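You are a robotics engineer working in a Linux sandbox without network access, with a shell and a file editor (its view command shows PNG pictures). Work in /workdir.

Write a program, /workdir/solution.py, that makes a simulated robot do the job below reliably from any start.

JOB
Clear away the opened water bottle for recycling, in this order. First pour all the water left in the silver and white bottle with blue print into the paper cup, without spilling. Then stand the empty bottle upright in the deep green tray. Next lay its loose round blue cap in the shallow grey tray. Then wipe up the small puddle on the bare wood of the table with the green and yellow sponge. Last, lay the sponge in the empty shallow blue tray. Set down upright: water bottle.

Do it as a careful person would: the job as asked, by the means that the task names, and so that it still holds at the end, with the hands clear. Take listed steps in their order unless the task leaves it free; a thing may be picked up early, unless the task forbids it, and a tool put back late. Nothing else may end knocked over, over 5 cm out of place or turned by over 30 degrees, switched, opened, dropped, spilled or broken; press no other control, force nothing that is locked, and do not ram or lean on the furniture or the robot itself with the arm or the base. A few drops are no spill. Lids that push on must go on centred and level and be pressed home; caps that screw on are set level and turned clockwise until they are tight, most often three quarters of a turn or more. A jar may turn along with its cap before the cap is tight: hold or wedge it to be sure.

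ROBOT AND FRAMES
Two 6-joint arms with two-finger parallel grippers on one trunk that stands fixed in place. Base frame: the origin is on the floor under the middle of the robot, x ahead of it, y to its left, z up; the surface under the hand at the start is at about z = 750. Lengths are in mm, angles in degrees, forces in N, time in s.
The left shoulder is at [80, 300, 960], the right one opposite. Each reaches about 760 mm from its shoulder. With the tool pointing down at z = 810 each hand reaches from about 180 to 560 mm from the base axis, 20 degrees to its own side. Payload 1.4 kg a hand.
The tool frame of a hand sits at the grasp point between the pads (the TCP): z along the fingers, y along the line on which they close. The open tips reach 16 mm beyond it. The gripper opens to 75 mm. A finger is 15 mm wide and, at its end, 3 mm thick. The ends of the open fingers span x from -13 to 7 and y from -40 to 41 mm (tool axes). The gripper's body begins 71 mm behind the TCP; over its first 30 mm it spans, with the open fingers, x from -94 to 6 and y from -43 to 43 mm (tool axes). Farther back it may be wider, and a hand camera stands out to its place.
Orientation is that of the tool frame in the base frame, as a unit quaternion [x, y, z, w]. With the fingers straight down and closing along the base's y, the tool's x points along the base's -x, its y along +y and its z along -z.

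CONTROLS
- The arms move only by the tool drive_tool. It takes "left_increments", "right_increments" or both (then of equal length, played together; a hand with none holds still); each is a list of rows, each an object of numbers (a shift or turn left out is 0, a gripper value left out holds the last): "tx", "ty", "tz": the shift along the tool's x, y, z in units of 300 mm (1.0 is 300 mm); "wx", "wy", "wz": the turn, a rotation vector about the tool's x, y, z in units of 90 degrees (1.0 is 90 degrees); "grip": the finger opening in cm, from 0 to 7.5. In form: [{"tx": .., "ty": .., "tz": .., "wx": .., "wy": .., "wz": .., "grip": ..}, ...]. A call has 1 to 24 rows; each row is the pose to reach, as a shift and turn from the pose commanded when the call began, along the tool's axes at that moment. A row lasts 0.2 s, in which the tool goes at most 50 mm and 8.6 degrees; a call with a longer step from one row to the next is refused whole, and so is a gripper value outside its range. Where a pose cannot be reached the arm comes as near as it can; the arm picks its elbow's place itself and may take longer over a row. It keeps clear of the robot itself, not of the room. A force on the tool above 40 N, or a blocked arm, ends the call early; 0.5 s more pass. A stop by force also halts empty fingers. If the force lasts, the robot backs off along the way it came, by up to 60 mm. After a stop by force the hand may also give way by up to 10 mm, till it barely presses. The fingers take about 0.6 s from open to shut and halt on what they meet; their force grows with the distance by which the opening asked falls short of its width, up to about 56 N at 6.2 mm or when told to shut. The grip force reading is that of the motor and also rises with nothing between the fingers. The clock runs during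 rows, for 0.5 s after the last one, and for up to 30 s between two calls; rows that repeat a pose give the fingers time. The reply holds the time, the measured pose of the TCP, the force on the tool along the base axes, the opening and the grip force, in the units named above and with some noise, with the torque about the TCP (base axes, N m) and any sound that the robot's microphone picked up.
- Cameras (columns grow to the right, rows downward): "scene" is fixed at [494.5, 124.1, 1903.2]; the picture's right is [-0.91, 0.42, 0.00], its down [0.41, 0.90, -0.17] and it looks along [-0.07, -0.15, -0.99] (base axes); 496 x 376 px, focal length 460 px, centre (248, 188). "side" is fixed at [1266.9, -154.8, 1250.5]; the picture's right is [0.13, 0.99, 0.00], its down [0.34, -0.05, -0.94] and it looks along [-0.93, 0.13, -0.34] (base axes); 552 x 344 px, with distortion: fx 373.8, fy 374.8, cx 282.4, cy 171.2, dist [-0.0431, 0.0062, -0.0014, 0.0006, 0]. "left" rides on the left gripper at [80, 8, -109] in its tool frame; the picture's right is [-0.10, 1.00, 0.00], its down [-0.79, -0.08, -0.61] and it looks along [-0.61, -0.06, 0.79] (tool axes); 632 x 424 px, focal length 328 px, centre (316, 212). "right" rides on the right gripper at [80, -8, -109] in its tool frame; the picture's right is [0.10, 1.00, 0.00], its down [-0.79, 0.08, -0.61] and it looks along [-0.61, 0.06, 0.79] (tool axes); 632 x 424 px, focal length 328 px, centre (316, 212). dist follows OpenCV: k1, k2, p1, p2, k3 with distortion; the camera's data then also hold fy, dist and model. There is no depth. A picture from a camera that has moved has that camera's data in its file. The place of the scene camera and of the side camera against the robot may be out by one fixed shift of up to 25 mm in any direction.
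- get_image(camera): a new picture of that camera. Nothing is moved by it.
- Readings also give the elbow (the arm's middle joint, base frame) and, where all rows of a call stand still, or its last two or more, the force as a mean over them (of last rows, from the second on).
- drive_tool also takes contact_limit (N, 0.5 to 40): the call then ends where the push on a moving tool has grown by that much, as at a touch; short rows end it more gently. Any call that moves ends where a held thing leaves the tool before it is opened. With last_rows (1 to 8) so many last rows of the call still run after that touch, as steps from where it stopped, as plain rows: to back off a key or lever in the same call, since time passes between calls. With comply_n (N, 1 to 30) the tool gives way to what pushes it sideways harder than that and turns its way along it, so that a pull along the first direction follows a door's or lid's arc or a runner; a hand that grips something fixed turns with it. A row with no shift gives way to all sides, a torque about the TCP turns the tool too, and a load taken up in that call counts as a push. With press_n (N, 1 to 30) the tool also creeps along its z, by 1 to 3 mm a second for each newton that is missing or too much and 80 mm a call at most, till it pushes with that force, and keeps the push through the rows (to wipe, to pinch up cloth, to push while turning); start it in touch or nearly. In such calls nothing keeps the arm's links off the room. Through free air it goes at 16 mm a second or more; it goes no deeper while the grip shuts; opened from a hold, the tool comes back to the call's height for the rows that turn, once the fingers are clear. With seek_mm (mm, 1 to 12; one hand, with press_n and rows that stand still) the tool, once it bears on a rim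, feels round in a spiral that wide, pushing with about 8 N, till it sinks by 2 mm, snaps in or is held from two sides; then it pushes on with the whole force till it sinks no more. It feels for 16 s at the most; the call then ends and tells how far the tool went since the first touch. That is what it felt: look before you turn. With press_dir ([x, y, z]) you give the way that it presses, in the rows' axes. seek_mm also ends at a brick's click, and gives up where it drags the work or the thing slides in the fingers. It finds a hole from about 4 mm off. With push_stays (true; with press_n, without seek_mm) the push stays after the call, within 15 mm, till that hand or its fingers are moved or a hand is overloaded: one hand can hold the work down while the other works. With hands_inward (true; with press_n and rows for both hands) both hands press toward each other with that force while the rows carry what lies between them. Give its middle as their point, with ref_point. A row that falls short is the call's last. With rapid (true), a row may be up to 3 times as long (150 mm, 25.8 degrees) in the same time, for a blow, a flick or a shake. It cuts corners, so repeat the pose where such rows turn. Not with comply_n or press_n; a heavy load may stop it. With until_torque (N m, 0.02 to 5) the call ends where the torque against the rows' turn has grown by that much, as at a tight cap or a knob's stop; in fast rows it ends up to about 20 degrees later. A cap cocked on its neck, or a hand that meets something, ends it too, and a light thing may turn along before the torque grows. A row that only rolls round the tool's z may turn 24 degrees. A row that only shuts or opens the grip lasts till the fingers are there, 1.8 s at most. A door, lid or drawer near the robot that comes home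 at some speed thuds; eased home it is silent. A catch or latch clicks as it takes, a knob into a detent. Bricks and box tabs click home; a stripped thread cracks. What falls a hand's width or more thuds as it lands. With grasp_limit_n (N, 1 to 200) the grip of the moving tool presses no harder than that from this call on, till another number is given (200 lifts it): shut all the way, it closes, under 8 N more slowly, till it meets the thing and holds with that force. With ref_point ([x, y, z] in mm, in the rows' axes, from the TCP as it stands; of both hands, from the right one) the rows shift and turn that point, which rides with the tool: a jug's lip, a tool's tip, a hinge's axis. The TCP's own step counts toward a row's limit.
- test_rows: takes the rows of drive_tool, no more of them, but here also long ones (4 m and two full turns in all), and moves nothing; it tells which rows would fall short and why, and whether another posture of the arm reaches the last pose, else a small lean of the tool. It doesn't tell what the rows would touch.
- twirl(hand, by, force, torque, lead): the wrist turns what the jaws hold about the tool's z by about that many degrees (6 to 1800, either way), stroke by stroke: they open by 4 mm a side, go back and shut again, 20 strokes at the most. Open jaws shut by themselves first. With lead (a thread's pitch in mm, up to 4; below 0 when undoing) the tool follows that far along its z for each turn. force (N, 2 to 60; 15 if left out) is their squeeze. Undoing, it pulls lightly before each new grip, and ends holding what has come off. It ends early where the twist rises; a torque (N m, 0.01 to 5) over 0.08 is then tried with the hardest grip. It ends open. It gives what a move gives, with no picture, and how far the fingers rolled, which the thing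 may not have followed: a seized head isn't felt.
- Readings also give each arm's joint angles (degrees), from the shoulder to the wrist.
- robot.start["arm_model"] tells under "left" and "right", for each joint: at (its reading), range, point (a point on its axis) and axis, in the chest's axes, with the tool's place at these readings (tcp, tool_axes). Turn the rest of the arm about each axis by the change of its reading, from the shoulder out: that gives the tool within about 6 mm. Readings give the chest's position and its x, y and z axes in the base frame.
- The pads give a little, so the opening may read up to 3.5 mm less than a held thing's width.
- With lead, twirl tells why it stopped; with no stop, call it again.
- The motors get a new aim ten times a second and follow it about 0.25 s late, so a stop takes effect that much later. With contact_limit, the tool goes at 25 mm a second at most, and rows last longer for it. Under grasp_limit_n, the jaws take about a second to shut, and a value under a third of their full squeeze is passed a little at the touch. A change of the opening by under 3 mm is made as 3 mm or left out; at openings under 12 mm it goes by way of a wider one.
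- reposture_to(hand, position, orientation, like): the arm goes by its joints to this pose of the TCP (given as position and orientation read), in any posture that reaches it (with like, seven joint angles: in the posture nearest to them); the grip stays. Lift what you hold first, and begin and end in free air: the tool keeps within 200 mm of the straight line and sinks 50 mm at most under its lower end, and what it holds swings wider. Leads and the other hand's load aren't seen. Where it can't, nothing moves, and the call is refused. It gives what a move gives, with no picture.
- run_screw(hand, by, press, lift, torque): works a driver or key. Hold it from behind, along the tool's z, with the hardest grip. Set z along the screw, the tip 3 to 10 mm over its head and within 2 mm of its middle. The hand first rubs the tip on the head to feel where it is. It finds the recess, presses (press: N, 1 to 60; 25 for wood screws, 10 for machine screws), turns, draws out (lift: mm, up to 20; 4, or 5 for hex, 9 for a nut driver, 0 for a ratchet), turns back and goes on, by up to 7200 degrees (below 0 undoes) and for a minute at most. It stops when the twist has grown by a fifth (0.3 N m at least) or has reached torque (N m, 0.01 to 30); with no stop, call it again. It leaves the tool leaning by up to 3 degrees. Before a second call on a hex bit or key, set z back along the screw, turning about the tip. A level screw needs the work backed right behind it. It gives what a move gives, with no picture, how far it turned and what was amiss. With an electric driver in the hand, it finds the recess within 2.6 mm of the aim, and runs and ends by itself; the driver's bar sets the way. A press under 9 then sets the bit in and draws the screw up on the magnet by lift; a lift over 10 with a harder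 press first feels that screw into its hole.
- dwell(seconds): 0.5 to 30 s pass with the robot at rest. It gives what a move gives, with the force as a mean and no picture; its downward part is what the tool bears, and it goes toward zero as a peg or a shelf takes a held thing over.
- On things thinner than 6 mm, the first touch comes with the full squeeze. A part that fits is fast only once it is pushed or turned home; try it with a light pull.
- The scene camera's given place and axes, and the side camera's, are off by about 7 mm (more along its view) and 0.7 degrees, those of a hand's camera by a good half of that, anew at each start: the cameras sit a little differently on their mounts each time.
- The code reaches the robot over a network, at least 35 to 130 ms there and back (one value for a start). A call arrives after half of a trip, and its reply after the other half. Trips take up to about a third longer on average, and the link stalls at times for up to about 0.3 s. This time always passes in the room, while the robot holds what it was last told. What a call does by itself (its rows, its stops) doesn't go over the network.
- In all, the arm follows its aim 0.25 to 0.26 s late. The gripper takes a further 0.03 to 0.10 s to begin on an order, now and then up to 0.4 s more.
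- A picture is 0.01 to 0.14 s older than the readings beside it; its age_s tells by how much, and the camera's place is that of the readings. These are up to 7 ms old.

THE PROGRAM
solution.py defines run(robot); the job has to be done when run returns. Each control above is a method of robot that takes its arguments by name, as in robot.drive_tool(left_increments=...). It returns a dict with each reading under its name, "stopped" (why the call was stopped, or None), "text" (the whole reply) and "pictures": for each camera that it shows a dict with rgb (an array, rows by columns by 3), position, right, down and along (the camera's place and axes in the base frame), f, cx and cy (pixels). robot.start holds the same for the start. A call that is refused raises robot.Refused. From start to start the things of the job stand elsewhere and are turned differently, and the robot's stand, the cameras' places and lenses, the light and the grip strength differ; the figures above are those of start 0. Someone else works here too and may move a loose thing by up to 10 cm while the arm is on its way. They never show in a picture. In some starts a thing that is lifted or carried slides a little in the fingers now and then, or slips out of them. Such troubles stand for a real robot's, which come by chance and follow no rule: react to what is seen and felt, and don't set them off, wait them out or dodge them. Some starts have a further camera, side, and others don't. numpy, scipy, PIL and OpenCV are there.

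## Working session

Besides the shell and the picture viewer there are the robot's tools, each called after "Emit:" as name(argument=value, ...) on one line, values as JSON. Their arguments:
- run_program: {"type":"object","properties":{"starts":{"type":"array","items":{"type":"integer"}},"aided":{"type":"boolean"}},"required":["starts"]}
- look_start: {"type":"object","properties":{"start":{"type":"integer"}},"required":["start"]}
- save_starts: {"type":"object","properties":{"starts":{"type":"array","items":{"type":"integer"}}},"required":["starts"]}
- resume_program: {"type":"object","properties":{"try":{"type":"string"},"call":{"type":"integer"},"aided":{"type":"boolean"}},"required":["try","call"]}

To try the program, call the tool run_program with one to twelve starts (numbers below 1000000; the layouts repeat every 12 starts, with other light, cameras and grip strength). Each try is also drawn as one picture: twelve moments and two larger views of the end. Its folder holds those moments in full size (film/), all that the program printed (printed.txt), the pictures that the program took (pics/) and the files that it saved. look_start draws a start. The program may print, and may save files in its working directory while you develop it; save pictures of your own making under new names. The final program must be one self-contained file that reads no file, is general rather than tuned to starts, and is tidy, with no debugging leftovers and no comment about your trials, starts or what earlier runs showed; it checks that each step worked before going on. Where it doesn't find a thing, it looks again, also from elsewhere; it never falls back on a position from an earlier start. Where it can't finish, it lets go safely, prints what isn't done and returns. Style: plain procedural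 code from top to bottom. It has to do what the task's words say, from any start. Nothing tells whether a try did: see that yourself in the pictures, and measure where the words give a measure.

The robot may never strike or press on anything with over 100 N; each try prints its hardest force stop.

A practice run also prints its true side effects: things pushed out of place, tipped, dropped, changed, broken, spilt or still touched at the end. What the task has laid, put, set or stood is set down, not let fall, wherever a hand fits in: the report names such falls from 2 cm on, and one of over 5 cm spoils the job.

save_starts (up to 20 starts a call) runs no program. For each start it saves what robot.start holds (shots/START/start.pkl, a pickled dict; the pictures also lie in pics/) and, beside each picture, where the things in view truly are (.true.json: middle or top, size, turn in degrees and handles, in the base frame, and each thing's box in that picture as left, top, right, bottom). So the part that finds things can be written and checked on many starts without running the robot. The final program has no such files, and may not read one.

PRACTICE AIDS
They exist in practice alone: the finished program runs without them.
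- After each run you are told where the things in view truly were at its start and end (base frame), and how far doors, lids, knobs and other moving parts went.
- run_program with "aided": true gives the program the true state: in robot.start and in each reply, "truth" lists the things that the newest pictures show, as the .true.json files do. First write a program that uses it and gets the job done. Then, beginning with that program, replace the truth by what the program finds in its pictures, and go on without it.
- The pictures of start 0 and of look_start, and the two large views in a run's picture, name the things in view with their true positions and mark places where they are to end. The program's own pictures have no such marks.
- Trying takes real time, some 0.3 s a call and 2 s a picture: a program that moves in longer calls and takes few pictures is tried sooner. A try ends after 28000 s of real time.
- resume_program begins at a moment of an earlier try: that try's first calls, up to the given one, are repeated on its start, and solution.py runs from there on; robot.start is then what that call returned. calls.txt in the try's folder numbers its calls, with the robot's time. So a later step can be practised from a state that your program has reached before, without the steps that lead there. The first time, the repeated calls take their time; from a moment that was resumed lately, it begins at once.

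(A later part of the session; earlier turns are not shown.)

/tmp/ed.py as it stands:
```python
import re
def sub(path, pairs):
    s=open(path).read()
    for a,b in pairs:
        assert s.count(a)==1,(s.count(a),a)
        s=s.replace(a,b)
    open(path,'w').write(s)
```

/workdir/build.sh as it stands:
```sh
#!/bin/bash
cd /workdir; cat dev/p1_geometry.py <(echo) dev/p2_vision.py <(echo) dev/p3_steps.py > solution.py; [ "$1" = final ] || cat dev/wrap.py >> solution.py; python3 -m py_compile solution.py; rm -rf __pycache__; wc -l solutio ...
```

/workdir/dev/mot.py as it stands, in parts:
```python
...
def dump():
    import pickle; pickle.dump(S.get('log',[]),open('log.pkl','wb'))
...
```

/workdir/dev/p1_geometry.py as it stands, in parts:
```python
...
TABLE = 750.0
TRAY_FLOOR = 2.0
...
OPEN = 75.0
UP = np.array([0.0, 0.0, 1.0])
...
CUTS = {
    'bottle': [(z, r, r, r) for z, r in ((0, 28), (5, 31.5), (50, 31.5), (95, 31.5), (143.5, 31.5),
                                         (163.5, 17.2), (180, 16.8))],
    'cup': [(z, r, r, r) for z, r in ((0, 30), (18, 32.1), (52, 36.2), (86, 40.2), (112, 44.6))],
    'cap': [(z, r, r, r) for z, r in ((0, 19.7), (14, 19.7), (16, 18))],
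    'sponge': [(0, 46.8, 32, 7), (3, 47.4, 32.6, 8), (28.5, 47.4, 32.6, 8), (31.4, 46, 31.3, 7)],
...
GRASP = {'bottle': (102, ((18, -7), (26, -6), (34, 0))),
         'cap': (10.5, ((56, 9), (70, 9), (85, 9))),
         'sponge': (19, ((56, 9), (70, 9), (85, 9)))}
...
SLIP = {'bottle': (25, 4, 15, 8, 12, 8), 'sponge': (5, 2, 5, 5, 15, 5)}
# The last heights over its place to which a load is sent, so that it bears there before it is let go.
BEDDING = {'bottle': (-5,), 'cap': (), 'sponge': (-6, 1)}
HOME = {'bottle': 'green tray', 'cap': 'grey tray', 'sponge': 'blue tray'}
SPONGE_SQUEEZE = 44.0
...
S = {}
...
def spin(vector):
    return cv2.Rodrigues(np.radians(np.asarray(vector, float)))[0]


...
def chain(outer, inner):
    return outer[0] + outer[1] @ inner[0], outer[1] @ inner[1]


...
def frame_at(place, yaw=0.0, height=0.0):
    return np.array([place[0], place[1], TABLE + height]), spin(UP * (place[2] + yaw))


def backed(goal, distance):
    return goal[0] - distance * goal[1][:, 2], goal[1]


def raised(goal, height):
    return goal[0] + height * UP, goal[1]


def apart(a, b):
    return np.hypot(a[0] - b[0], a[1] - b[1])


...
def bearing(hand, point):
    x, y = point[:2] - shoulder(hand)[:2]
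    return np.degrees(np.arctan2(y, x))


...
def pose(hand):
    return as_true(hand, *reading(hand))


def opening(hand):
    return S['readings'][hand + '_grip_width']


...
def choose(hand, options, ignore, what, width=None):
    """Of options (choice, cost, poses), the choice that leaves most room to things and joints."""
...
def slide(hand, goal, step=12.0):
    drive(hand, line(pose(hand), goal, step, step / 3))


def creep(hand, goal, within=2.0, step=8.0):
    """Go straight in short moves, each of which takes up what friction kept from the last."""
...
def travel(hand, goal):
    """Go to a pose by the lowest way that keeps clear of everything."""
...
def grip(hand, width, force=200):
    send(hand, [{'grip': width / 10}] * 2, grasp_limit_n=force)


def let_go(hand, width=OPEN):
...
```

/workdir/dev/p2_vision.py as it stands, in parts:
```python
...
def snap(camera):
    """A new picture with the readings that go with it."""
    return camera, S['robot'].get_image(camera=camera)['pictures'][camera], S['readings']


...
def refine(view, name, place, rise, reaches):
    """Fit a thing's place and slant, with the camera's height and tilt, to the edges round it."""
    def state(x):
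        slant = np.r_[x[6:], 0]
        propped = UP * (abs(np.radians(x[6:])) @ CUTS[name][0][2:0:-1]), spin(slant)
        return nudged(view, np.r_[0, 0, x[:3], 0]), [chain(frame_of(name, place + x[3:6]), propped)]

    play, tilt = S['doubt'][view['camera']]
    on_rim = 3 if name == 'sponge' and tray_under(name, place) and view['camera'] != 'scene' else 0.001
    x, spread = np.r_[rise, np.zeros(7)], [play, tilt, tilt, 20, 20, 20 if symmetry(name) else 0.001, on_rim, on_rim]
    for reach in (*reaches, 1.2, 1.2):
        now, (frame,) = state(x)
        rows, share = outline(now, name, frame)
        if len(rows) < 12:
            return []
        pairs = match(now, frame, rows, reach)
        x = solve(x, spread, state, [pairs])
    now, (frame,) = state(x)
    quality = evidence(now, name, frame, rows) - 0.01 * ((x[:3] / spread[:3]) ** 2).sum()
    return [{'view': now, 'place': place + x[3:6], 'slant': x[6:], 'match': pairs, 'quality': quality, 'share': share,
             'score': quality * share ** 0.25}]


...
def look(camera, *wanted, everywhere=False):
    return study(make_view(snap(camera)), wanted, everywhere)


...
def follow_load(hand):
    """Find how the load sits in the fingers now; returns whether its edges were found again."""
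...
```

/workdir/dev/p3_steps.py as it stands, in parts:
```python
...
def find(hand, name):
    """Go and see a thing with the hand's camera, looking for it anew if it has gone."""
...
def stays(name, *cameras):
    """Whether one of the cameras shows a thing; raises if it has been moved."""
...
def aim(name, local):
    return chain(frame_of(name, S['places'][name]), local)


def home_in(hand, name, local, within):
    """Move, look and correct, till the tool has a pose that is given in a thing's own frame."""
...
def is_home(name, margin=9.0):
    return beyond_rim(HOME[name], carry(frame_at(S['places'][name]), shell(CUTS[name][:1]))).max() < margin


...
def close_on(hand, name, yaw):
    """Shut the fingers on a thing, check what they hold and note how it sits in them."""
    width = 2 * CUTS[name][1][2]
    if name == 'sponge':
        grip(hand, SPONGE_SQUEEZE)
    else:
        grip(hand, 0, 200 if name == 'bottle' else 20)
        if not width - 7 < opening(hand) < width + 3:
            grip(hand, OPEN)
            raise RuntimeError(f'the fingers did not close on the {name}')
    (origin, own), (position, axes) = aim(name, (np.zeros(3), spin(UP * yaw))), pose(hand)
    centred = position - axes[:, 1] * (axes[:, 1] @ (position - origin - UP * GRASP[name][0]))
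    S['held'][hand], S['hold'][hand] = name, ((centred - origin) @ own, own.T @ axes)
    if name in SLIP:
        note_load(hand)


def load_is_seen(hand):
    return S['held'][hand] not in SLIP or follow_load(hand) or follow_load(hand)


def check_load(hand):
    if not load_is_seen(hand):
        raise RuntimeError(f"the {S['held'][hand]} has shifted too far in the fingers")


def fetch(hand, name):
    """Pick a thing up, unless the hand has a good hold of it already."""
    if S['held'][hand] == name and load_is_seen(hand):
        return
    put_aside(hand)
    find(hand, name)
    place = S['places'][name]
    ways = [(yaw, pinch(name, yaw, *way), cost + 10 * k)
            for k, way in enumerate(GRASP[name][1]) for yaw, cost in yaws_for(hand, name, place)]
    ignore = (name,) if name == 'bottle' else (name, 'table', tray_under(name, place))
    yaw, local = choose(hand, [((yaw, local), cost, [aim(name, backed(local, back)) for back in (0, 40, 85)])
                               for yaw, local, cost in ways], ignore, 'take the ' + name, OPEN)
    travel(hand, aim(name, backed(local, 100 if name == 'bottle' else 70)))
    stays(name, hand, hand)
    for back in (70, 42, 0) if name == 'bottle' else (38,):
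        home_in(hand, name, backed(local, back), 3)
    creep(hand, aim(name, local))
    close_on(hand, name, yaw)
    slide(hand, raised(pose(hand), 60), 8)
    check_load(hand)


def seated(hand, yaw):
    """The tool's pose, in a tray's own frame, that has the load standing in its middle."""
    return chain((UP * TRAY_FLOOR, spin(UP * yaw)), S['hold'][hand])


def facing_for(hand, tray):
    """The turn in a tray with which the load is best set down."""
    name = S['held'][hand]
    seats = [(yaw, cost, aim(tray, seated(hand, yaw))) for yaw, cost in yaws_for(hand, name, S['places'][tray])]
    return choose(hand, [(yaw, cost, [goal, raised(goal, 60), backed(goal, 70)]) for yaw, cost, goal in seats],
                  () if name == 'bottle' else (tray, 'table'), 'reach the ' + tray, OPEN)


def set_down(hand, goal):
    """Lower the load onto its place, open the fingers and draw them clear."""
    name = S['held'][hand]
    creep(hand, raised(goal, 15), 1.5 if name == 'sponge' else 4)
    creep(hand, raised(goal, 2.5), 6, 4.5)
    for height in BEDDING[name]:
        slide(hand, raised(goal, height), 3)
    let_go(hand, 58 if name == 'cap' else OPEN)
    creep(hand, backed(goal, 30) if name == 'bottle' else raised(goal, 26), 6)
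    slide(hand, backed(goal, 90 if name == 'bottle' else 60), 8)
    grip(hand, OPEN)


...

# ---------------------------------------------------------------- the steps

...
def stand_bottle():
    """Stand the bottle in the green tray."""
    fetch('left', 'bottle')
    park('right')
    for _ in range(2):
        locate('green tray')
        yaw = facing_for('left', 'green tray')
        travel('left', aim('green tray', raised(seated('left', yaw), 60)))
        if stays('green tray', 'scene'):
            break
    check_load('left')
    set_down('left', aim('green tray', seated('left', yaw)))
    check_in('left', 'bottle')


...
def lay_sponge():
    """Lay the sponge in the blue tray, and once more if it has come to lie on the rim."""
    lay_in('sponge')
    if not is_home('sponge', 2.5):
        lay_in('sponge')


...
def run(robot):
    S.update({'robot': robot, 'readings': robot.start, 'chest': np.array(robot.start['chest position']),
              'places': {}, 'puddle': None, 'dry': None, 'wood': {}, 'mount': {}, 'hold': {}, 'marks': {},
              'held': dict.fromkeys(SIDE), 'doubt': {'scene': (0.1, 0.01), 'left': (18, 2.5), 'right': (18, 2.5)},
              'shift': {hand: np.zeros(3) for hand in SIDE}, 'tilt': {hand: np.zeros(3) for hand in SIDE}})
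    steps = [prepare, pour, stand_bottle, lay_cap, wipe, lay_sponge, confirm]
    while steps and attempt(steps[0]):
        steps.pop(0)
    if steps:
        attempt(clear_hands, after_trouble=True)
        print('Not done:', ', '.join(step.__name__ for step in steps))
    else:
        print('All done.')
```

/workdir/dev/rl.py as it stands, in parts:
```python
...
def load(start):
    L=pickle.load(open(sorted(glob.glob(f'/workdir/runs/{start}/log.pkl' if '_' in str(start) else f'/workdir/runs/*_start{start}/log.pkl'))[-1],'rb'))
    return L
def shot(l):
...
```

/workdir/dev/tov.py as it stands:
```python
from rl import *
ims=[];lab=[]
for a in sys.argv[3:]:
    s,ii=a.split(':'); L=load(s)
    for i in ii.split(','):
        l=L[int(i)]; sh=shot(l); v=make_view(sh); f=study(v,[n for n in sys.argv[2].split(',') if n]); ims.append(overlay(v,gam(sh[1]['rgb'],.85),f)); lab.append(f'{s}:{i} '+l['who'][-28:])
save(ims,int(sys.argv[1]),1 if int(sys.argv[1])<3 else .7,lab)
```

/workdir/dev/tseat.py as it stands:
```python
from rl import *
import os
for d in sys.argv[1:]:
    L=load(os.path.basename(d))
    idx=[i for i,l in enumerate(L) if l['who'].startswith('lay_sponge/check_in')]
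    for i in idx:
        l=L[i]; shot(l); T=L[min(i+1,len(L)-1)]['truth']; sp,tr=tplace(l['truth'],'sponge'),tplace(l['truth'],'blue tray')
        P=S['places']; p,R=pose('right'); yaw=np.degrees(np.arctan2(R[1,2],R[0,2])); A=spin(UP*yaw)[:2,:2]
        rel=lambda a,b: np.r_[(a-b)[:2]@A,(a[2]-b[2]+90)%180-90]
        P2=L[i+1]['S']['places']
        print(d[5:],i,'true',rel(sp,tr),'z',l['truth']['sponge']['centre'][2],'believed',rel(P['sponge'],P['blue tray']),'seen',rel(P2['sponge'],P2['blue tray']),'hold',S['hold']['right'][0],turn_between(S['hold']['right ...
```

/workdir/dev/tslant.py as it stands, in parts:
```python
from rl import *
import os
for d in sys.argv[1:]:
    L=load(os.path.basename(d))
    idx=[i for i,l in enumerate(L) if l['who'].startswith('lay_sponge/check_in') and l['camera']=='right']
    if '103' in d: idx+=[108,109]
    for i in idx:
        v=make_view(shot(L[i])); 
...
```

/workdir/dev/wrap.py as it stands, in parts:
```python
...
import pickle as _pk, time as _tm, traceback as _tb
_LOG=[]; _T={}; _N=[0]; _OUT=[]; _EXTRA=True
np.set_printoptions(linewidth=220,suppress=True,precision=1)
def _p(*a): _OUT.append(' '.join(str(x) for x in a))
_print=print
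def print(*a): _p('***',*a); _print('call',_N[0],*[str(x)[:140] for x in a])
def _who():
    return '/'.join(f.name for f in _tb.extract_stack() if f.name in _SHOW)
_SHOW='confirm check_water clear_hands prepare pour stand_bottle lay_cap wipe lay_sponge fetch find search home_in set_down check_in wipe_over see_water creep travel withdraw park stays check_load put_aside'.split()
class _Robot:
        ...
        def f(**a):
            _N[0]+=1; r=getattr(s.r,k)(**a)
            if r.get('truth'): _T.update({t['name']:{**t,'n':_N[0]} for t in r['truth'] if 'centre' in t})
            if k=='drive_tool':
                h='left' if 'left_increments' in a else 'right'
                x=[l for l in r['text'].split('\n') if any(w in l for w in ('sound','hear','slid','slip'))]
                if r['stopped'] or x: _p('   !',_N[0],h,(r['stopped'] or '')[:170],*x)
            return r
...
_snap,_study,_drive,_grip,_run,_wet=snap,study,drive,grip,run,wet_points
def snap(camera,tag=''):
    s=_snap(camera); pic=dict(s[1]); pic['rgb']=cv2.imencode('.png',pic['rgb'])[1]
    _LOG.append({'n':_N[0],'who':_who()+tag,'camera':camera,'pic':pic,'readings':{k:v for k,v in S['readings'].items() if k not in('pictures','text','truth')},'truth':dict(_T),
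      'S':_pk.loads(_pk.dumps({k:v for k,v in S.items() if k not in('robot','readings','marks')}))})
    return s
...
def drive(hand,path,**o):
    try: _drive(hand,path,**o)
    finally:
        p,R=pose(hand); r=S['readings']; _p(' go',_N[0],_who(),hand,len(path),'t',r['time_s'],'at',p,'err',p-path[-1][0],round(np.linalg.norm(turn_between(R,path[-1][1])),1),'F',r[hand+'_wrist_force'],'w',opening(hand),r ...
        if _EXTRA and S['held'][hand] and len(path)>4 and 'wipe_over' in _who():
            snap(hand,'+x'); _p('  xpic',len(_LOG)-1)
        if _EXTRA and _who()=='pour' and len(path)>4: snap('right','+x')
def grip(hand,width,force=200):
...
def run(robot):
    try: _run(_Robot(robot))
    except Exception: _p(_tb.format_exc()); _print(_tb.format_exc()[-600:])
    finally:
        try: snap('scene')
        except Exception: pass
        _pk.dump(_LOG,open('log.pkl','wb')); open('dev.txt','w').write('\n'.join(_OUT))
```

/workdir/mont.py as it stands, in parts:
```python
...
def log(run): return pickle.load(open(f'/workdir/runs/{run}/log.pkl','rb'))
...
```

```bash
cd /workdir && cat > dev/e23.py <<'EOF'
from ed import sub
sub('dev/p2_vision.py',[("'slant': x[6:], ","")])
sub('dev/p1_geometry.py',[
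("""# The last heights over its place to which a load is sent, so that it bears there before it is let go.
BEDDING = {'bottle': (-5,), 'cap': (), 'sponge': (-6, 1)}
""","""# The sponge goes into its close-fitting tray toe first: (how far ahead, height, dip of the toe).
TOE_FIRST = ((-6, 20, 6), (-6, 8.5, 6), (2, 8.5, 6), (1, 1, 0))
"""),
])
s=open('dev/p3_steps.py').read()
a=s.index("def set_down(hand, goal):"); b=s.index("# ---------------------------------------------------------------- the steps")
s=s[:a]+'''def bear_down(hand, goal, depth):
    """Lower the load over a pose in short steps, till it bears on what is under it."""
    heights = [np.inf] * 3
    while pose(hand)[0][2] > goal[0][2] - depth and heights[-3] - pose(hand)[0][2] > 4:
        heights.append(pose(hand)[0][2])
        slide(hand, raised(goal, heights[-1] - goal[0][2] - 5))
    slide(hand, raised(pose(hand), 5))


def release(hand):
    """Open the fingers and draw them clear."""
    name, here = S['held'][hand], pose(hand)
    let_go(hand, 58 if name == 'cap' else OPEN)
    creep(hand, backed(here, 30) if name == 'bottle' else raised(here, 24), 6)
    slide(hand, backed(here, 90 if name == 'bottle' else 70), 8)
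    grip(hand, OPEN)


def put_aside(hand):
    """Set the load, if there is one, down by feel where it was taken, or on free table near there."""
    if not S['held'][hand]:
        return
    offset, turn = S['hold'][hand]
    lowest = min(pose(hand)[0][2] - TABLE, CUTS[S['held'][hand]][-1][0] + 10)
    S['hold'][hand] = np.r_[offset[:2], max(lowest, offset[2])], turn
    taken = S['taken'][hand]
    spots = [np.array([x, taken[0][1] + y]) for x in range(390, 560, 40) for y in range(-160, 161, 40)]
    frames = [(taken, 0)] + [(frame_at((*spot, bearing(hand, spot))), 40 + apart(spot, taken[0]) / 20) for spot in spots
                             if S['puddle'] is None or apart(spot, S['puddle'].mean(axis=0)) > 90]
    seats = [(chain(frame, S['hold'][hand]), cost) for frame, cost in frames]
    goal = choose(hand, [(goal, cost, [raised(goal, 5), backed(goal, 70)]) for goal, cost in seats],
                  ('table',), 'put the load down')
    if apart(pose(hand)[0], goal[0]) > 25:
        travel(hand, raised(goal, 20))
    bear_down(hand, goal, 90)
    release(hand)


def seen_home(camera, name):
    return name in look(camera, name, HOME[name]) and is_home(name)


def check_in(hand, name):
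    if not seen_home(hand, name) and not seen_home('scene', name):
        find(hand, name)
        if not is_home(name):
            raise RuntimeError(f'the {name} is not in the {HOME[name]}')


def lay_in(name):
    """Lay a low thing in its tray with the right hand."""
    tray = HOME[name]
    fetch('right', name)
    find('right', tray)
    yaw = facing_for('right', tray)
    travel('right', aim(tray, backed(seated('right', yaw), 65)))
    check_load('right')
    stays(tray, 'right')
    home_in('right', tray, backed(seated('right', yaw), 45), 3 if name == 'sponge' else 6)
    check_load('right')
    for k, way in enumerate(TOE_FIRST if name == 'sponge' else ((0, 15, 0), (0, 2.5, 0))):
        creep('right', aim(tray, seated('right', yaw, *way)), 1.5 if name == 'sponge' and k == 0 else 5, 6)
    release('right')
    check_in('right', name)


'''+s[b:]
open('dev/p3_steps.py','w').write(s)
sub('dev/p3_steps.py',[
('''def seated(hand, yaw):
    """The tool's pose, in a tray's own frame, that has the load standing in its middle."""
    return chain((UP * TRAY_FLOOR, spin(UP * yaw)), S['hold'][hand])
''','''def seated(hand, yaw, ahead=0.0, height=0.0, dip=0.0):
    """The tool's pose, in a tray's own frame, that has the load standing in its middle, or near that."""
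    load = chain((UP * TRAY_FLOOR, spin(UP * yaw)), (np.array([ahead, 0, height]), spin([0, dip, 0])))
    return chain(load, S['hold'][hand])
'''),
("aim('green tray', raised(seated('left', yaw), 60))","aim('green tray', seated('left', yaw, height=60))"),
("""    set_down('left', aim('green tray', seated('left', yaw)))
""","""    bear_down('left', aim('green tray', seated('left', yaw)), 8)
    release('left')
"""),
("""    S['held'][hand], S['hold'][hand] = name, ((centred - origin) @ own, own.T @ axes)
""","""    S['held'][hand], S['hold'][hand] = name, ((centred - origin) @ own, own.T @ axes)
    S['taken'][hand] = origin, own
"""),
("'hold': {}, 'marks': {},","'hold': {}, 'marks': {}, 'taken': {},"),
('''def load_is_seen(hand):
    return S['held'][hand] not in SLIP or follow_load(hand) or follow_load(hand)
''','''def good_hold(hand):
    """Whether the load is seen to sit in the fingers much as it was taken."""
    name = S['held'][hand]
    if name in SLIP and not follow_load(hand) and not follow_load(hand):
        return False
    return name != 'bottle' or S['hold'][hand][0][2] < GRASP[name][0] + 24 and opening(hand) > 55
'''),
("if not load_is_seen(hand):","if not good_hold(hand):"),
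("name and load_is_seen(hand):","name and good_hold(hand):"),
("is_home('sponge', 2.5)","is_home('sponge', 4)"),
])
s=open('dev/wrap.py').read()
s=s.replace("_LOG=[];","""class _Log:
    n=0
    def append(s,x):
        with open('log.pkl','ab') as f: _pk.dump(x,f)
        s.n+=1
    def __len__(s): return s.n
_RESUME=None
_LOG=_Log();""").replace("def _p(*a): _OUT.append(' '.join(str(x) for x in a))","""def _p(*a):
    with open('dev.txt','a') as f: f.write(' '.join(str(x) for x in a)+'\\n')""")
s=s.replace("if k not in('robot','readings','marks')}","if k not in('robot','readings')}")
s=s.replace("        _pk.dump(_LOG,open('log.pkl','wb')); open('dev.txt','w').write('\\n'.join(_OUT))\n","")
s=s.replace("    try: _run(_Robot(robot))\n","""    try:
        if _RESUME:
            import base64; S.update({'marks':{},'taken':{},**_pk.loads(base64.b64decode(_RESUME[0])),'robot':_Robot(robot),'readings':robot.start}); exec(_RESUME[1],globals())
        else: _run(_Robot(robot))
""").replace("_SHOW='confirm","_SHOW='bear_down release confirm").replace("_EXTRA=True","_EXTRA=False")
s=s.replace("        if _EXTRA and _who()=='pour'","        if _EXTRA==2: snap(hand,'+x'); _p('   T',*[(n[:6],_T[n]['centre']) for n in ('sponge','blue card tray') if n in _T])\n        if _EXTRA and _who()=='pour'")
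open('dev/wrap.py','w').write(s)
sub('dev/rl.py',[("""    L=pickle.load(open(sorted(glob.glob(f'/workdir/runs/{start}/log.pkl' if '_' in str(start) else f'/workdir/runs/*_start{start}/log.pkl'))[-1],'rb'))
    return L""","""    f=open(sorted(glob.glob(f'/workdir/runs/{start}/log.pkl' if '_' in str(start) else f'/workdir/runs/*_start{start}/log.pkl'))[-1],'rb'); L=[]
    while f.peek(1): x=pickle.load(f); L+=x if isinstance(x,list) else [x]
    return L""")])
open('dev/resume.py','w').write('''from rl import *
import base64,os
L=load(sys.argv[1]); l=L[int(sys.argv[2])]; os.system('/workdir/build.sh')
open('/workdir/solution.py','a').write(f"\\n_RESUME=({base64.b64encode(pickle.dumps(l['S']))!r},{sys.argv[3]!r})\\n"); print('call',l['n'],l['who'])
''')
EOF
./py dev/e23.py && ./build.sh && ./py dev/sim.py 0 | grep -v "All done" | head -4; grep -n "lay_sponge" runs/009_start111/dev.txt | grep -v " go " | cut -c1-150
```

```text
1426 solution.py
0  rows 753 room 1 {'pour': 16, 'tilt': 5, 'wipe': 25, 'lay_sponge': -11} cover 1.0 3
1  rows 788 room 4 {'pour': 16, 'tilt': 4, 'lay_cap': 24, 'lay_sponge': -11} cover 1.0 3
2  rows 789 room 4 {'pour': 16, 'tilt': 8, 'wipeT': 16, 'wipe': 10, 'lay_sponge': -11} cover 1.0 3
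3  rows 808 room 4 {'pour': 13, 'tilt': 2, 'lay_cap': 20, 'wipe': 19, 'lay_sponge': -11} cover 1.0 3
243:  load 96 lay_sponge/fetch sponge True 0.51 [-0.7  0.4  2.3] [-0.9  2.  -0.5]
244:  look 97 lay_sponge/find scene  -> cup,cap,bottl,blue ,grey ,green 
246:  look 98 lay_sponge/find right blue tray -> blue   d [ 0.7  3.7 -2.3] tilt [-0.6 -0.3 -1.2]
248:  load 99 lay_sponge/check_load sponge True 0.55 [-0.5  0.5  3.3] [-0.4  0.4 -0.8]
249:  look 100 lay_sponge/stays right blue tray -> blue   d [-0.9  0.3  2. ] tilt [-0.6 -0.2 -1.2]
253:  look 101 lay_sponge/home_in/stays right blue tray -> blue   d [-0.1 -1.   0.3] tilt [-0.6 -0.2 -1.2]
255:  look 102 lay_sponge/home_in/stays right blue tray -> blue   d [ 0.1 -0.4 -0.5] tilt [-0.6 -0.2 -1.2]
256:  load 103 lay_sponge/check_load sponge True 0.56 [-0.7  0.3  4.2] [ 0.2 -0.8 -0.5]
274:  look 104 lay_sponge/check_in right sponge+blue tray -> spong,blue   d [-0.4  1.8 -0.2] tilt [ 0.   0.  -1.2]
```

```bash
cd /workdir && sed -i "s/if _EXTRA==2: snap/if _SEAT and _who().startswith(('lay_sponge\/creep','lay_sponge\/release')): snap/; s/^_RESUME=None/_RESUME=None; _SEAT=True/" dev/wrap.py && ./build.sh
```

```text
1426 solution.py
```

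Emit:
run_program(starts=[100,101,103,104,109,111], aided=true)

```text
start 100: the program ran to its end; ended at 358 s after 283 calls; force stops 0; side effects: none; picture: runs/010_start100/film.png
truly, at the start (base frame, mm): water can middle [513.0, 222.0, 840.0], turned -108.0 degrees; paper cup middle [526.0, 63.0, 806.0], turned 114.0 degrees; green dice tray top [453.0, 364.0, 752.0], turned 87.0 degrees; water can cap middle [410.0, 0.0, 758.0], turned -90.0 degrees; grey plate tray top [587.0, -300.0, 752.0], turned 3.0 degrees; sponge middle [407.0, -127.0, 766.0]; blue card tray top [443.0, -319.0, 752.0], turned -73.0 degrees; blue card tray middle [443.0, -319.0, 755.0], turned -163.0 degrees; green dice tray middle [453.0, 364.0, 764.0], turned -3.0 degrees; grey plate tray middle [587.0, -300.0, 756.0], turned -87.0 degrees; white charging plug middle [711.0, -335.0, 754.0], turned 90.0 degrees; chip card reader middle [700.0, -416.0, 771.0], turned -180.0 degrees; spray bottle trigger middle [410.0, -638.0, 975.0], turned to -0.0 degrees (shut 0.0, open 20.0); rubber stamp middle [660.0, -530.0, 790.0], turned -90.0 degrees; laminated guide board middle [707.0, 430.0, 752.0], turned 180.0 degrees; spray bottle middle [410.0, -675.0, 885.0], turned -90.0 degrees
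truly, at the end (base frame, mm): water can middle [461.0, 369.0, 842.0], turned -108.0 degrees; paper cup middle [526.0, 63.0, 806.0], turned 114.0 degrees; green dice tray top [453.0, 364.0, 752.0], turned 87.0 degrees; water can cap middle [588.0, -301.0, 760.0], turned -143.0 degrees; grey plate tray top [587.0, -300.0, 752.0], turned 3.0 degrees; sponge middle [400.0, -135.0, 766.0]; blue card tray top [443.0, -319.0, 752.0], turned -73.0 degrees; spray bottle trigger middle [410.0, -638.0, 975.0], turned to -0.0 degrees (shut 0.0, open 20.0); spray bottle middle [410.0, -675.0, 885.0], turned -90.0 degrees; green dice tray middle [453.0, 364.0, 764.0], turned -3.0 degrees; blue card tray middle [443.0, -319.0, 755.0], turned -163.0 degrees
truly, parts that move: spray bottle trigger turns from 0 (shut) to 20 (open) degrees: -0 at the start, -0 to -0 on the way, -0 at the end; cased miner fan turns from 0 (shut) to 360 (open) degrees: 0 at the start, 0 to 0 on the way, 0 at the end; touchscreen wallet side button slides from 0 (shut) to 0 (open) mm: -0 at the start, -0 to -0 on the way, -0 at the end
call 246 lay_sponge: the blue tray has been moved
call 253 lay_sponge: no room or reach to look
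call 255 lay_sponge: no room or reach to look
call 257 lay_sponge: no room or reach to look
call 259 lay_sponge: no room or reach to look
call 282 Not done: lay_sponge, confirm

start 101: the program ran to its end; ended at 342 s after 305 calls; force stops 0; side effects: none; picture: runs/010_start101/film.png
truly, at the start (base frame, mm): water can middle [421.0, 177.0, 840.0], turned -29.0 degrees; paper cup middle [553.0, -1.0, 806.0], turned 1.0 degrees; green dice tray top [438.0, 396.0, 752.0], turned 45.0 degrees; water can cap middle [410.0, -50.0, 758.0], turned -90.0 degrees; grey plate tray top [600.0, -264.0, 752.0], turned 96.0 degrees; sponge middle [454.0, -245.0, 766.0]; blue card tray top [557.0, -401.0, 752.0], turned 88.0 degrees; green dice tray middle [438.0, 396.0, 764.0], turned -45.0 degrees; blue card tray middle [557.0, -401.0, 755.0], turned -2.0 degrees; grey plate tray middle [600.0, -264.0, 756.0], turned 6.0 degrees; laminated guide board middle [707.0, 380.0, 752.0], turned 180.0 degrees; white charging plug middle [711.0, -385.0, 754.0], turned 90.0 degrees; round power plug middle [710.0, -185.0, 755.0], turned 90.0 degrees; chip card reader middle [700.0, -466.0, 771.0], turned -180.0 degrees; touchscreen wallet side button middle [681.0, -57.0, 757.0], slid to -0.0 (shut 0.0, open 0.0); spray bottle trigger middle [410.0, -688.0, 975.0], turned to -0.0 degrees (shut 0.0, open 20.0)
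truly, at the end (base frame, mm): water can middle [445.0, 382.0, 842.0], turned 59.0 degrees; paper cup middle [554.0, -1.0, 806.0], turned 2.0 degrees; green dice tray top [438.0, 396.0, 752.0], turned 45.0 degrees; water can cap middle [600.0, -262.0, 760.0], turned -91.0 degrees; grey plate tray top [600.0, -264.0, 752.0], turned 96.0 degrees; sponge middle [557.0, -404.0, 768.0]; blue card tray top [556.0, -405.0, 752.0], turned 88.0 degrees; spray bottle trigger middle [410.0, -688.0, 975.0], turned to -0.0 degrees (shut 0.0, open 20.0); spray bottle middle [410.0, -725.0, 885.0], turned -90.0 degrees; green dice tray middle [438.0, 396.0, 764.0], turned -45.0 degrees
truly, parts that move: touchscreen wallet side button slides from 0 (shut) to 0 (open) mm: -0 at the start, -0 to -0 on the way, -0 at the end; spray bottle trigger turns from 0 (shut) to 20 (open) degrees: -0 at the start, -0 to -0 on the way, -0 at the end; cased miner fan turns from 0 (shut) to 360 (open) degrees: 0 at the start, 0 to 0 on the way, 0 at the end
call 304 All done.

start 103: the program ran to its end; ended at 350 s after 303 calls; force stops 0; side effects: none; picture: runs/010_start103/film.png
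truly, at the start (base frame, mm): water can middle [420.0, 127.0, 840.0], turned 170.0 degrees; paper cup middle [450.0, 21.0, 806.0], turned 162.0 degrees; green dice tray top [411.0, 397.0, 752.0], turned 131.0 degrees; water can cap middle [360.0, -50.0, 758.0], turned -90.0 degrees; grey plate tray top [540.0, -250.0, 752.0], turned 0.0 degrees; sponge middle [340.0, -156.0, 766.0]; blue card tray top [495.0, -380.0, 752.0], turned -178.0 degrees; green dice tray middle [411.0, 397.0, 764.0], turned 41.0 degrees; blue card tray middle [495.0, -380.0, 755.0], turned 92.0 degrees; grey plate tray middle [540.0, -250.0, 756.0], turned -90.0 degrees; laminated guide board middle [657.0, 380.0, 752.0], turned 180.0 degrees; white charging plug middle [661.0, -385.0, 754.0], turned 90.0 degrees; round power plug middle [660.0, -185.0, 755.0], turned 90.0 degrees; chip card reader middle [650.0, -466.0, 771.0], turned -180.0 degrees; touchscreen wallet side button middle [631.0, -57.0, 757.0], slid to -0.0 (shut 0.0, open 0.0); black touchscreen wallet middle [666.0, -87.0, 756.0], turned -169.0 degrees
truly, at the end (base frame, mm): water can middle [412.0, 384.0, 842.0], turned -86.0 degrees; paper cup middle [450.0, 21.0, 806.0], turned 162.0 degrees; green dice tray top [411.0, 397.0, 752.0], turned 131.0 degrees; water can cap middle [541.0, -251.0, 760.0], turned -124.0 degrees; grey plate tray top [540.0, -250.0, 752.0], turned 0.0 degrees; sponge middle [498.0, -380.0, 768.0]; blue card tray top [499.0, -380.0, 752.0], turned -178.0 degrees; spray bottle trigger middle [360.0, -688.0, 975.0], turned to -0.0 degrees (shut 0.0, open 20.0); spray bottle middle [360.0, -725.0, 885.0], turned -90.0 degrees; green dice tray middle [411.0, 397.0, 764.0], turned 41.0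 degrees; blue card tray middle [499.0, -380.0, 755.0], turned 92.0 degrees
truly, parts that move: touchscreen wallet side button slides from 0 (shut) to 0 (open) mm: -0 at the start, -0 to -0 on the way, -0 at the end; spray bottle trigger turns from 0 (shut) to 20 (open) degrees: -0 at the start, -0 to -0 on the way, -0 at the end; cased miner fan turns from 0 (shut) to 360 (open) degrees: 0 at the start, 0 to 0 on the way, 0 at the end; wallet ok key slides from 0 (shut) to 1 (open) mm: -0 at the start, -0 to -0 on the way, -0 at the end
call 292 confirm: no room or reach to look
call 296 confirm: no room or reach to look
call 298 confirm: no room or reach to look
call 300 confirm: no room or reach to look
call 302 confirm: no room or reach to look
call 302 Not done: confirm

start 104: the program ran to its end; ended at 329 s after 294 calls; force stops 0; side effects: none; picture: runs/010_start104/film.png
truly, at the start (base frame, mm): water can middle [482.0, 174.0, 840.0], turned 135.0 degrees; paper cup middle [545.0, 53.0, 806.0], turned 20.0 degrees; green dice tray top [534.0, 339.0, 752.0], turned -91.0 degrees; water can cap middle [410.0, 0.0, 758.0], turned -90.0 degrees; grey plate tray top [546.0, -197.0, 752.0], turned 11.0 degrees; sponge middle [384.0, -151.0, 766.0]; blue card tray top [448.0, -356.0, 752.0], turned -91.0 degrees; blue card tray middle [448.0, -356.0, 755.0], turned 179.0 degrees; green dice tray middle [534.0, 339.0, 764.0], turned 179.0 degrees; grey plate tray middle [546.0, -197.0, 756.0], turned -79.0 degrees; white charging plug middle [711.0, -335.0, 754.0], turned 90.0 degrees; chip card reader middle [700.0, -416.0, 771.0], turned -180.0 degrees; rubber stamp middle [660.0, -530.0, 790.0], turned -90.0 degrees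; laminated guide board middle [707.0, 430.0, 752.0], turned 180.0 degrees; spray bottle middle [410.0, -675.0, 885.0], turned -90.0 degrees; round power plug middle [710.0, -135.0, 755.0], turned 90.0 degrees
truly, at the end (base frame, mm): water can middle [540.0, 339.0, 842.0], turned 155.0 degrees; paper cup middle [545.0, 53.0, 806.0], turned 20.0 degrees; green dice tray top [534.0, 339.0, 752.0], turned -91.0 degrees; water can cap middle [548.0, -198.0, 760.0], turned -107.0 degrees; grey plate tray top [546.0, -197.0, 752.0], turned 11.0 degrees; sponge middle [445.0, -359.0, 768.0]; blue card tray top [447.0, -360.0, 752.0], turned -91.0 degrees; spray bottle middle [410.0, -675.0, 885.0], turned -90.0 degrees; blue card tray middle [447.0, -360.0, 755.0], turned 179.0 degrees
truly, parts that move: cased miner fan turns from 0 (shut) to 360 (open) degrees: 0 at the start, 0 to 0 on the way, 0 at the end; wallet down key slides from 0 (shut) to 1 (open) mm: -0 at the start, -0 to -0 on the way, -0 at the end
call 293 All done.

start 109: the program ran to its end; ended at 333 s after 295 calls; force stops 0; side effects: none; picture: runs/010_start109/film.png
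truly, at the start (base frame, mm): water can middle [443.0, 144.0, 840.0], turned 125.0 degrees; paper cup middle [579.0, 118.0, 806.0], turned -88.0 degrees; green dice tray top [485.0, 362.0, 752.0], turned -92.0 degrees; water can cap middle [410.0, 0.0, 758.0], turned -90.0 degrees; grey plate tray top [596.0, -233.0, 752.0], turned 97.0 degrees; sponge middle [393.0, -96.0, 766.0]; blue card tray top [464.0, -269.0, 752.0], turned -126.0 degrees; blue card tray middle [464.0, -269.0, 755.0], turned 144.0 degrees; green dice tray middle [485.0, 362.0, 764.0], turned 178.0 degrees; grey plate tray middle [596.0, -233.0, 756.0], turned 7.0 degrees; white charging plug middle [711.0, -335.0, 754.0], turned 90.0 degrees; chip card reader middle [700.0, -416.0, 771.0], turned -180.0 degrees; spray bottle trigger middle [410.0, -638.0, 975.0], turned to -0.0 degrees (shut 0.0, open 20.0); laminated guide board middle [707.0, 430.0, 752.0], turned 180.0 degrees; rubber stamp middle [660.0, -530.0, 790.0], turned -90.0 degrees; round power plug middle [710.0, -135.0, 755.0], turned 90.0 degrees
truly, at the end (base frame, mm): water can middle [491.0, 354.0, 842.0], turned 165.0 degrees; paper cup middle [579.0, 118.0, 806.0], turned -88.0 degrees; green dice tray top [485.0, 362.0, 752.0], turned -92.0 degrees; water can cap middle [596.0, -234.0, 760.0], turned -133.0 degrees; grey plate tray top [596.0, -233.0, 752.0], turned 97.0 degrees; sponge middle [466.0, -267.0, 768.0]; blue card tray top [466.0, -266.0, 752.0], turned -126.0 degrees; spray bottle trigger middle [410.0, -638.0, 975.0], turned to -0.0 degrees (shut 0.0, open 20.0); spray bottle middle [410.0, -675.0, 885.0], turned -90.0 degrees; green dice tray middle [485.0, 362.0, 764.0], turned 178.0 degrees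; blue card tray middle [466.0, -266.0, 755.0], turned 144.0 degrees
truly, parts that move: spray bottle trigger turns from 0 (shut) to 20 (open) degrees: -0 at the start, -0 to -0 on the way, -0 at the end; cased miner fan turns from 0 (shut) to 360 (open) degrees: 0 at the start, 0 to 0 on the way, 0 at the end
call 294 All done.

start 111: the program ran to its end; ended at 329 s after 290 calls; force stops 0; side effects: none; picture: runs/010_start111/film.png
truly, at the start (base frame, mm): water can middle [442.0, 3.0, 840.0], turned -13.0 degrees; paper cup middle [594.0, -19.0, 806.0], turned 27.0 degrees; green dice tray top [459.0, 250.0, 752.0], turned -83.0 degrees; water can cap middle [410.0, -100.0, 758.0], turned -90.0 degrees; grey plate tray top [590.0, -300.0, 752.0], turned 0.0 degrees; sponge middle [430.0, -201.0, 766.0]; blue card tray top [416.0, -355.0, 752.0], turned 10.0 degrees; blue card tray middle [416.0, -355.0, 755.0], turned -80.0 degrees; green dice tray middle [459.0, 250.0, 764.0], turned -173.0 degrees; grey plate tray middle [590.0, -300.0, 756.0], turned -90.0 degrees; laminated guide board middle [707.0, 330.0, 752.0], turned 180.0 degrees; round power plug middle [710.0, -235.0, 755.0], turned 90.0 degrees; white charging plug middle [711.0, -435.0, 754.0], turned 90.0 degrees; black touchscreen wallet middle [716.0, -137.0, 756.0], turned -169.0 degrees; chip card reader middle [700.0, -516.0, 771.0], turned -180.0 degrees; steel punching block middle [730.0, 520.0, 761.0], turned 180.0 degrees
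truly, at the end (base frame, mm): water can middle [466.0, 245.0, 842.0], turned 31.0 degrees; paper cup middle [594.0, -19.0, 806.0], turned 27.0 degrees; green dice tray top [459.0, 250.0, 752.0], turned -83.0 degrees; water can cap middle [590.0, -303.0, 760.0], turned -174.0 degrees; grey plate tray top [590.0, -300.0, 752.0], turned 0.0 degrees; sponge middle [419.0, -353.0, 768.0]; blue card tray top [420.0, -355.0, 752.0], turned 10.0 degrees; spray bottle trigger middle [410.0, -738.0, 975.0], turned to -0.0 degrees (shut 0.0, open 20.0); spray bottle middle [410.0, -775.0, 885.0], turned -90.0 degrees; blue card tray middle [420.0, -355.0, 755.0], turned -80.0 degrees; green dice tray middle [459.0, 250.0, 764.0], turned -173.0 degrees
truly, parts that move: spray bottle trigger turns from 0 (shut) to 20 (open) degrees: -0 at the start, -0 to -0 on the way, -0 at the end; cased miner fan turns from 0 (shut) to 360 (open) degrees: 0 at the start, 0 to 0 on the way, 0 at the end; centre punch tip slides from 0 (shut) to 12 (open) mm: -0 at the start, -0 to -0 on the way, -0 at the end
call 289 All done.
```

```bash
cd /workdir && grep -n "lay_sponge" runs/010_start100/dev.txt | grep -v "creep right" | cut -c1-210 | head -12;  grep -n "confirm" runs/010_start103/dev.txt | cut -c1-210 | head -6; grep -h "confirm" runs/010_start1{01,04,09,11}/dev.txt | grep look | cut -c1-150; ./py dev/tseat.py runs/010*; grep -A1 "lay_sponge/\(creep\|release\)" runs/010_start111/dev.txt | grep -v "^--" | cut -c1-130 | sed 's/lay_sponge.//; s/ t [0-9.]* at//; s/ F .*//' | paste - - | cut -c1-200
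```

```text
231:  load 64 lay_sponge/fetch sponge True 0.53 [-2.6  0.1  4.6] [ 0.1 -0.1 -0.8]
232:  look 65 lay_sponge/find scene  -> bottl,cup,green 
233: go 237 lay_sponge/find/travel right 8 t 304.7 at [ 365.  -180.8  891.8] err [-0.  -1.3 -4.6] 1.3 F [7.6, 1.9, -0.9] w 44.5 5.0
234:  look 66 lay_sponge/find right blue tray -> cup,blue   d [ 1.8 -4.1  1.9] tilt [ 0.4  2.8 -2.2]
235: go 239 lay_sponge/travel right 16 t 308.9 at [ 406.7 -289.3  840.9] err [1.2 2.3 5. ] 1.1 F [-1.3, -1.1, 1.5] w 44.5 6.0
236:  load 67 lay_sponge/check_load sponge True 0.5 [-1.9  0.6  4.3] [-0.5 -0.4 -1.8]
237:  look 68 lay_sponge/stays right blue tray -> cap,blue ,grey   d [-0.9  3.4  2.1] tilt [ 0.   1.5 -2.2]
242:  look 69 lay_sponge/home_in/stays right blue tray -> blue   d [-2.2  1.3 -8.5] tilt [ 0.2  1.7 -2.2] MOVED blue tray[117.  -69.9 -15.7]
243:*** lay_sponge: the blue tray has been moved
245:  load 70 lay_sponge/fetch sponge True 0.54 [-2.2 -0.1  4.6] [ 0.5 -1.  -0.9]
246:  look 71 lay_sponge/find scene  -> bottl,cup,cap,green,grey  
247: go 250 lay_sponge/find/travel right 14 t 320.4 at [ 504.3 -242.7  907.9] err [ 3.5  1.  11.5] 1.4 F [-9.1, -2.1, -1.9] w 44.5 5.4
276: go 279 confirm/clear_hands/park/travel right 12 t 316.7 at [ 169.9 -493.1 1018.4] err [-0.1 -2.3 -1.6] 1.0 F [0.0, 0.1, -2.2] w 74.9 0.0
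277:  look 89 confirm scene all -> bottl,cup,cap,spong,green,grey  MISS
278:  look 90 confirm/find scene  -> bottl,cup,cap,spong,green,grey  
279: go 282 confirm/find/travel right 11 t 320.2 at [ 409.1 -351.7  900.1] err [-3.3 -2.8  3.7] 1.3 F [-3.3, -0.7, 0.7] w 74.9 0.0
280:  look 91 confirm/find right blue tray -> spong,cap,grey  MISS d [ 0.3 -3.4  1. ] tilt [ 1.3  2.9 -1. ]
281:  look 92 confirm/find/search scene blue tray -> bottl,cup,cap,spong,green,grey  MISS
  look 94 confirm scene all -> bottl,cup,cap,spong,green,grey  MISS
  look 95 confirm/find scene  -> bottl,cup,cap,spong,green,grey  
  look 96 confirm/find right blue tray -> spong,cap,blue ,grey   d [-5.4 -0.5  0.6] tilt [ 0.7 -4.  -2.8]
  look 97 confirm/find scene  -> bottl,cup,cap,green,grey  
  look 98 confirm/find right sponge -> spong,cap,grey   d [-0.4 -0.5 -1.4] tilt [ 1.1 -4.  -2.8]
  look 89 confirm scene all -> bottl,cup,cap,spong,green,grey  MISS
  look 90 confirm/find scene  -> bottl,cup,cap,spong,green,grey  
  look 91 confirm/find right blue tray -> spong,cap,blue ,grey   d [-2.2 -2.1  1.8] tilt [ 1.6 -0.9  0.5]
  look 92 confirm/find scene  -> bottl,cup,cap,green,grey  
  look 93 confirm/find right sponge -> spong,cap,grey   d [-1.6  0.5 -1. ] tilt [ 1.6 -1.1  0.7]
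  look 88 confirm scene all -> bottl,cup,cap,spong,green,grey  MISS
  look 89 confirm/find scene  -> bottl,cup,cap,spong,green,grey  
  look 90 confirm/find right blue tray -> spong,cap,blue ,grey   d [0.9 0.6 2.4] tilt [-1.5  0.1 -1.4]
  look 91 confirm/find scene  -> bottl,cup,cap,spong,green,grey  
  look 92 confirm/find right sponge -> spong,cap,grey   d [-0.6 -0.7 -1.2] tilt [-1.3 -0.1 -1.4]
  look 90 confirm scene all -> spong,cup,cap,bottl,blue ,grey ,green 
010_start101 93 true [-0.9  1.1  3.3] z 768.0 believed [ 0.4 -0.4  0.1] seen [-0.  -0.2  1.8] hold [-5.5  0.7 33.6] [2.  2.1 0.6]
010_start103 88 true [-1.   0.  -0.7] z 768.0 believed [ 0.4  0.4 -0.1] seen [-2.8 -0.7 -0.8] hold [-4.4 -0.7 31.7] [-0.4  1.8 -0.8]
010_start104 88 true [-0.8 -2.1 -1.6] z 768.0 believed [ 0.2 -0.6  0.1] seen [-1.9 -2.  -0.8] hold [-5.3 -1.3 30. ] [-2.1  0.2  0.1]
010_start109 87 true [-0.8 -0.6  1.4] z 768.0 believed [ 0.7  0.  -0.2] seen [-1.5 -0.3  0.3] hold [-5.7 -0.8 31.6] [-0.6  0.8 -1.2]
010_start111 89 true [-0.6  2.2  0.9] z 768.0 believed [ 0.7  0.3 -0.1] seen [ 0.4 -0.2  0.4] hold [-6.5  0.3 30.7] [-0.1  1.2  0.6]
 go 249 creep right 1 [ 381.  -338.4  814.7] err [-2.2  1.3 -2.4] 0.5	   T ('sponge', [392.0, -359.0, 802.0]) ('blue c', [416.0, -355.0, 755.0])
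 go 251 creep right 1 [ 389.  -337.8  815.5] err [1.6 1.  1.2] 0.8	   T ('sponge', [399.0, -359.0, 802.0]) ('blue c', [416.0, -355.0, 755.0])
 go 253 creep right 1 [ 391.2 -338.5  811.1] err [-0.4 -0.7 -0.4] 0.4	   T ('sponge', [401.0, -359.0, 797.0]) ('blue c', [416.0, -355.0, 755.0])
 go 255 creep right 1 [ 396.  -336.9  808.2] err [ 0.3 -0.1 -0.6] 0.2	   T ('sponge', [406.0, -358.0, 794.0]) ('blue c', [416.0, -355.0, 755.0])
 go 257 creep right 1 [ 400.5 -335.3  806.9] err [0.5 0.6 1. ] 0.3	   T ('sponge', [410.0, -356.0, 793.0]) ('blue c', [416.0, -355.0, 755.0])
 go 259 creep right 1 [ 402.7 -333.9  802.7] err [-1.4  0.9 -0.5] 0.2	   T ('sponge', [412.0, -355.0, 789.0]) ('blue c', [416.0, -355.0, 755.0])
 go 261 creep right 1 [ 405.3 -335.   803.5] err [ 1.3 -0.2  0.3] 0.5	   T ('sponge', [415.0, -356.0, 790.0]) ('blue c', [416.0, -355.0, 755.0])
 go 263 creep right 1 [ 403.4 -335.2  798.7] err [-1.3 -0.3  1.1] 0.6	   T ('sponge', [413.0, -356.0, 785.0]) ('blue c', [416.0, -355.0, 755.0])
 go 265 creep right 1 [ 407.4 -336.2  793.1] err [ 3.4 -1.3  1.4] 0.5	   T ('sponge', [417.0, -356.0, 779.0]) ('blue c', [416.0, -355.0, 755.0])
 go 267 creep right 1 [ 406.9 -332.5  788.6] err [-5.   0.7 -3.1] 0.5	   T ('sponge', [416.0, -354.0, 775.0]) ('blue c', [416.0, -355.0, 755.0])
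 go 269 creep right 1 [ 413.6 -333.9  792.1] err [ 1.6 -0.6  0.4] 0.6	   T ('sponge', [423.0, -355.0, 778.0]) ('blue c', [419.0, -355.0, 755.0])
 go 271 creep right 1 [ 413.8 -333.5  789.7] err [2.1 0.4 0.4] 0.6	   T ('sponge', [424.0, -354.0, 776.0]) ('blue c', [422.0, -355.0, 755.0])
 go 273 creep right 1 [ 408.7 -332.8  783.1] err [-1.   1.2 -3.3] 0.7	   T ('sponge', [419.0, -352.0, 770.0]) ('blue c', [421.0, -354.0, 755.0])
 go 275 creep right 1 [ 407.4 -334.   783.2] err [-0.4  0.1 -0.4] 0.3	   T ('sponge', [418.0, -353.0, 770.0]) ('blue c', [420.0, -355.0, 755.0])
 go 278 release/creep right 1 [ 407.6 -334.3  790.8] err [-0.2  0.2 -0.7] 0.4	   T ('sponge', [419.0, -353.0, 768.0]) ('blue c', [420.0, -355.0, 755.0])
 go 280 release/creep right 1 [ 404.4 -333.8  797. ] err [-3.2  0.5 -2.4] 0.6	   T ('sponge', [419.0, -353.0, 768.0]) ('blue c', [420.0, -355.0, 755.0])
 go 282 release/creep right 1 [ 408.5 -333.5  808.5] err [1.1 0.5 1.3] 0.1	   T ('sponge', [419.0, -353.0, 768.0]) ('blue c', [420.0, -355.0, 755.0])
 go 284 release right 7 [ 373.4 -344.3  844.4] err [ 5.5 -2.1  4. ] 0.7	   T ('sponge', [419.0, -353.0, 768.0]) ('blue c', [420.0, -355.0, 755.0])
```

```bash
cd /workdir && rm -f pics/t.png; ./py dev/tov.py 2 "blue tray" 010_start100:68,69 010_start103:91,92
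```

```text
(no output)
```

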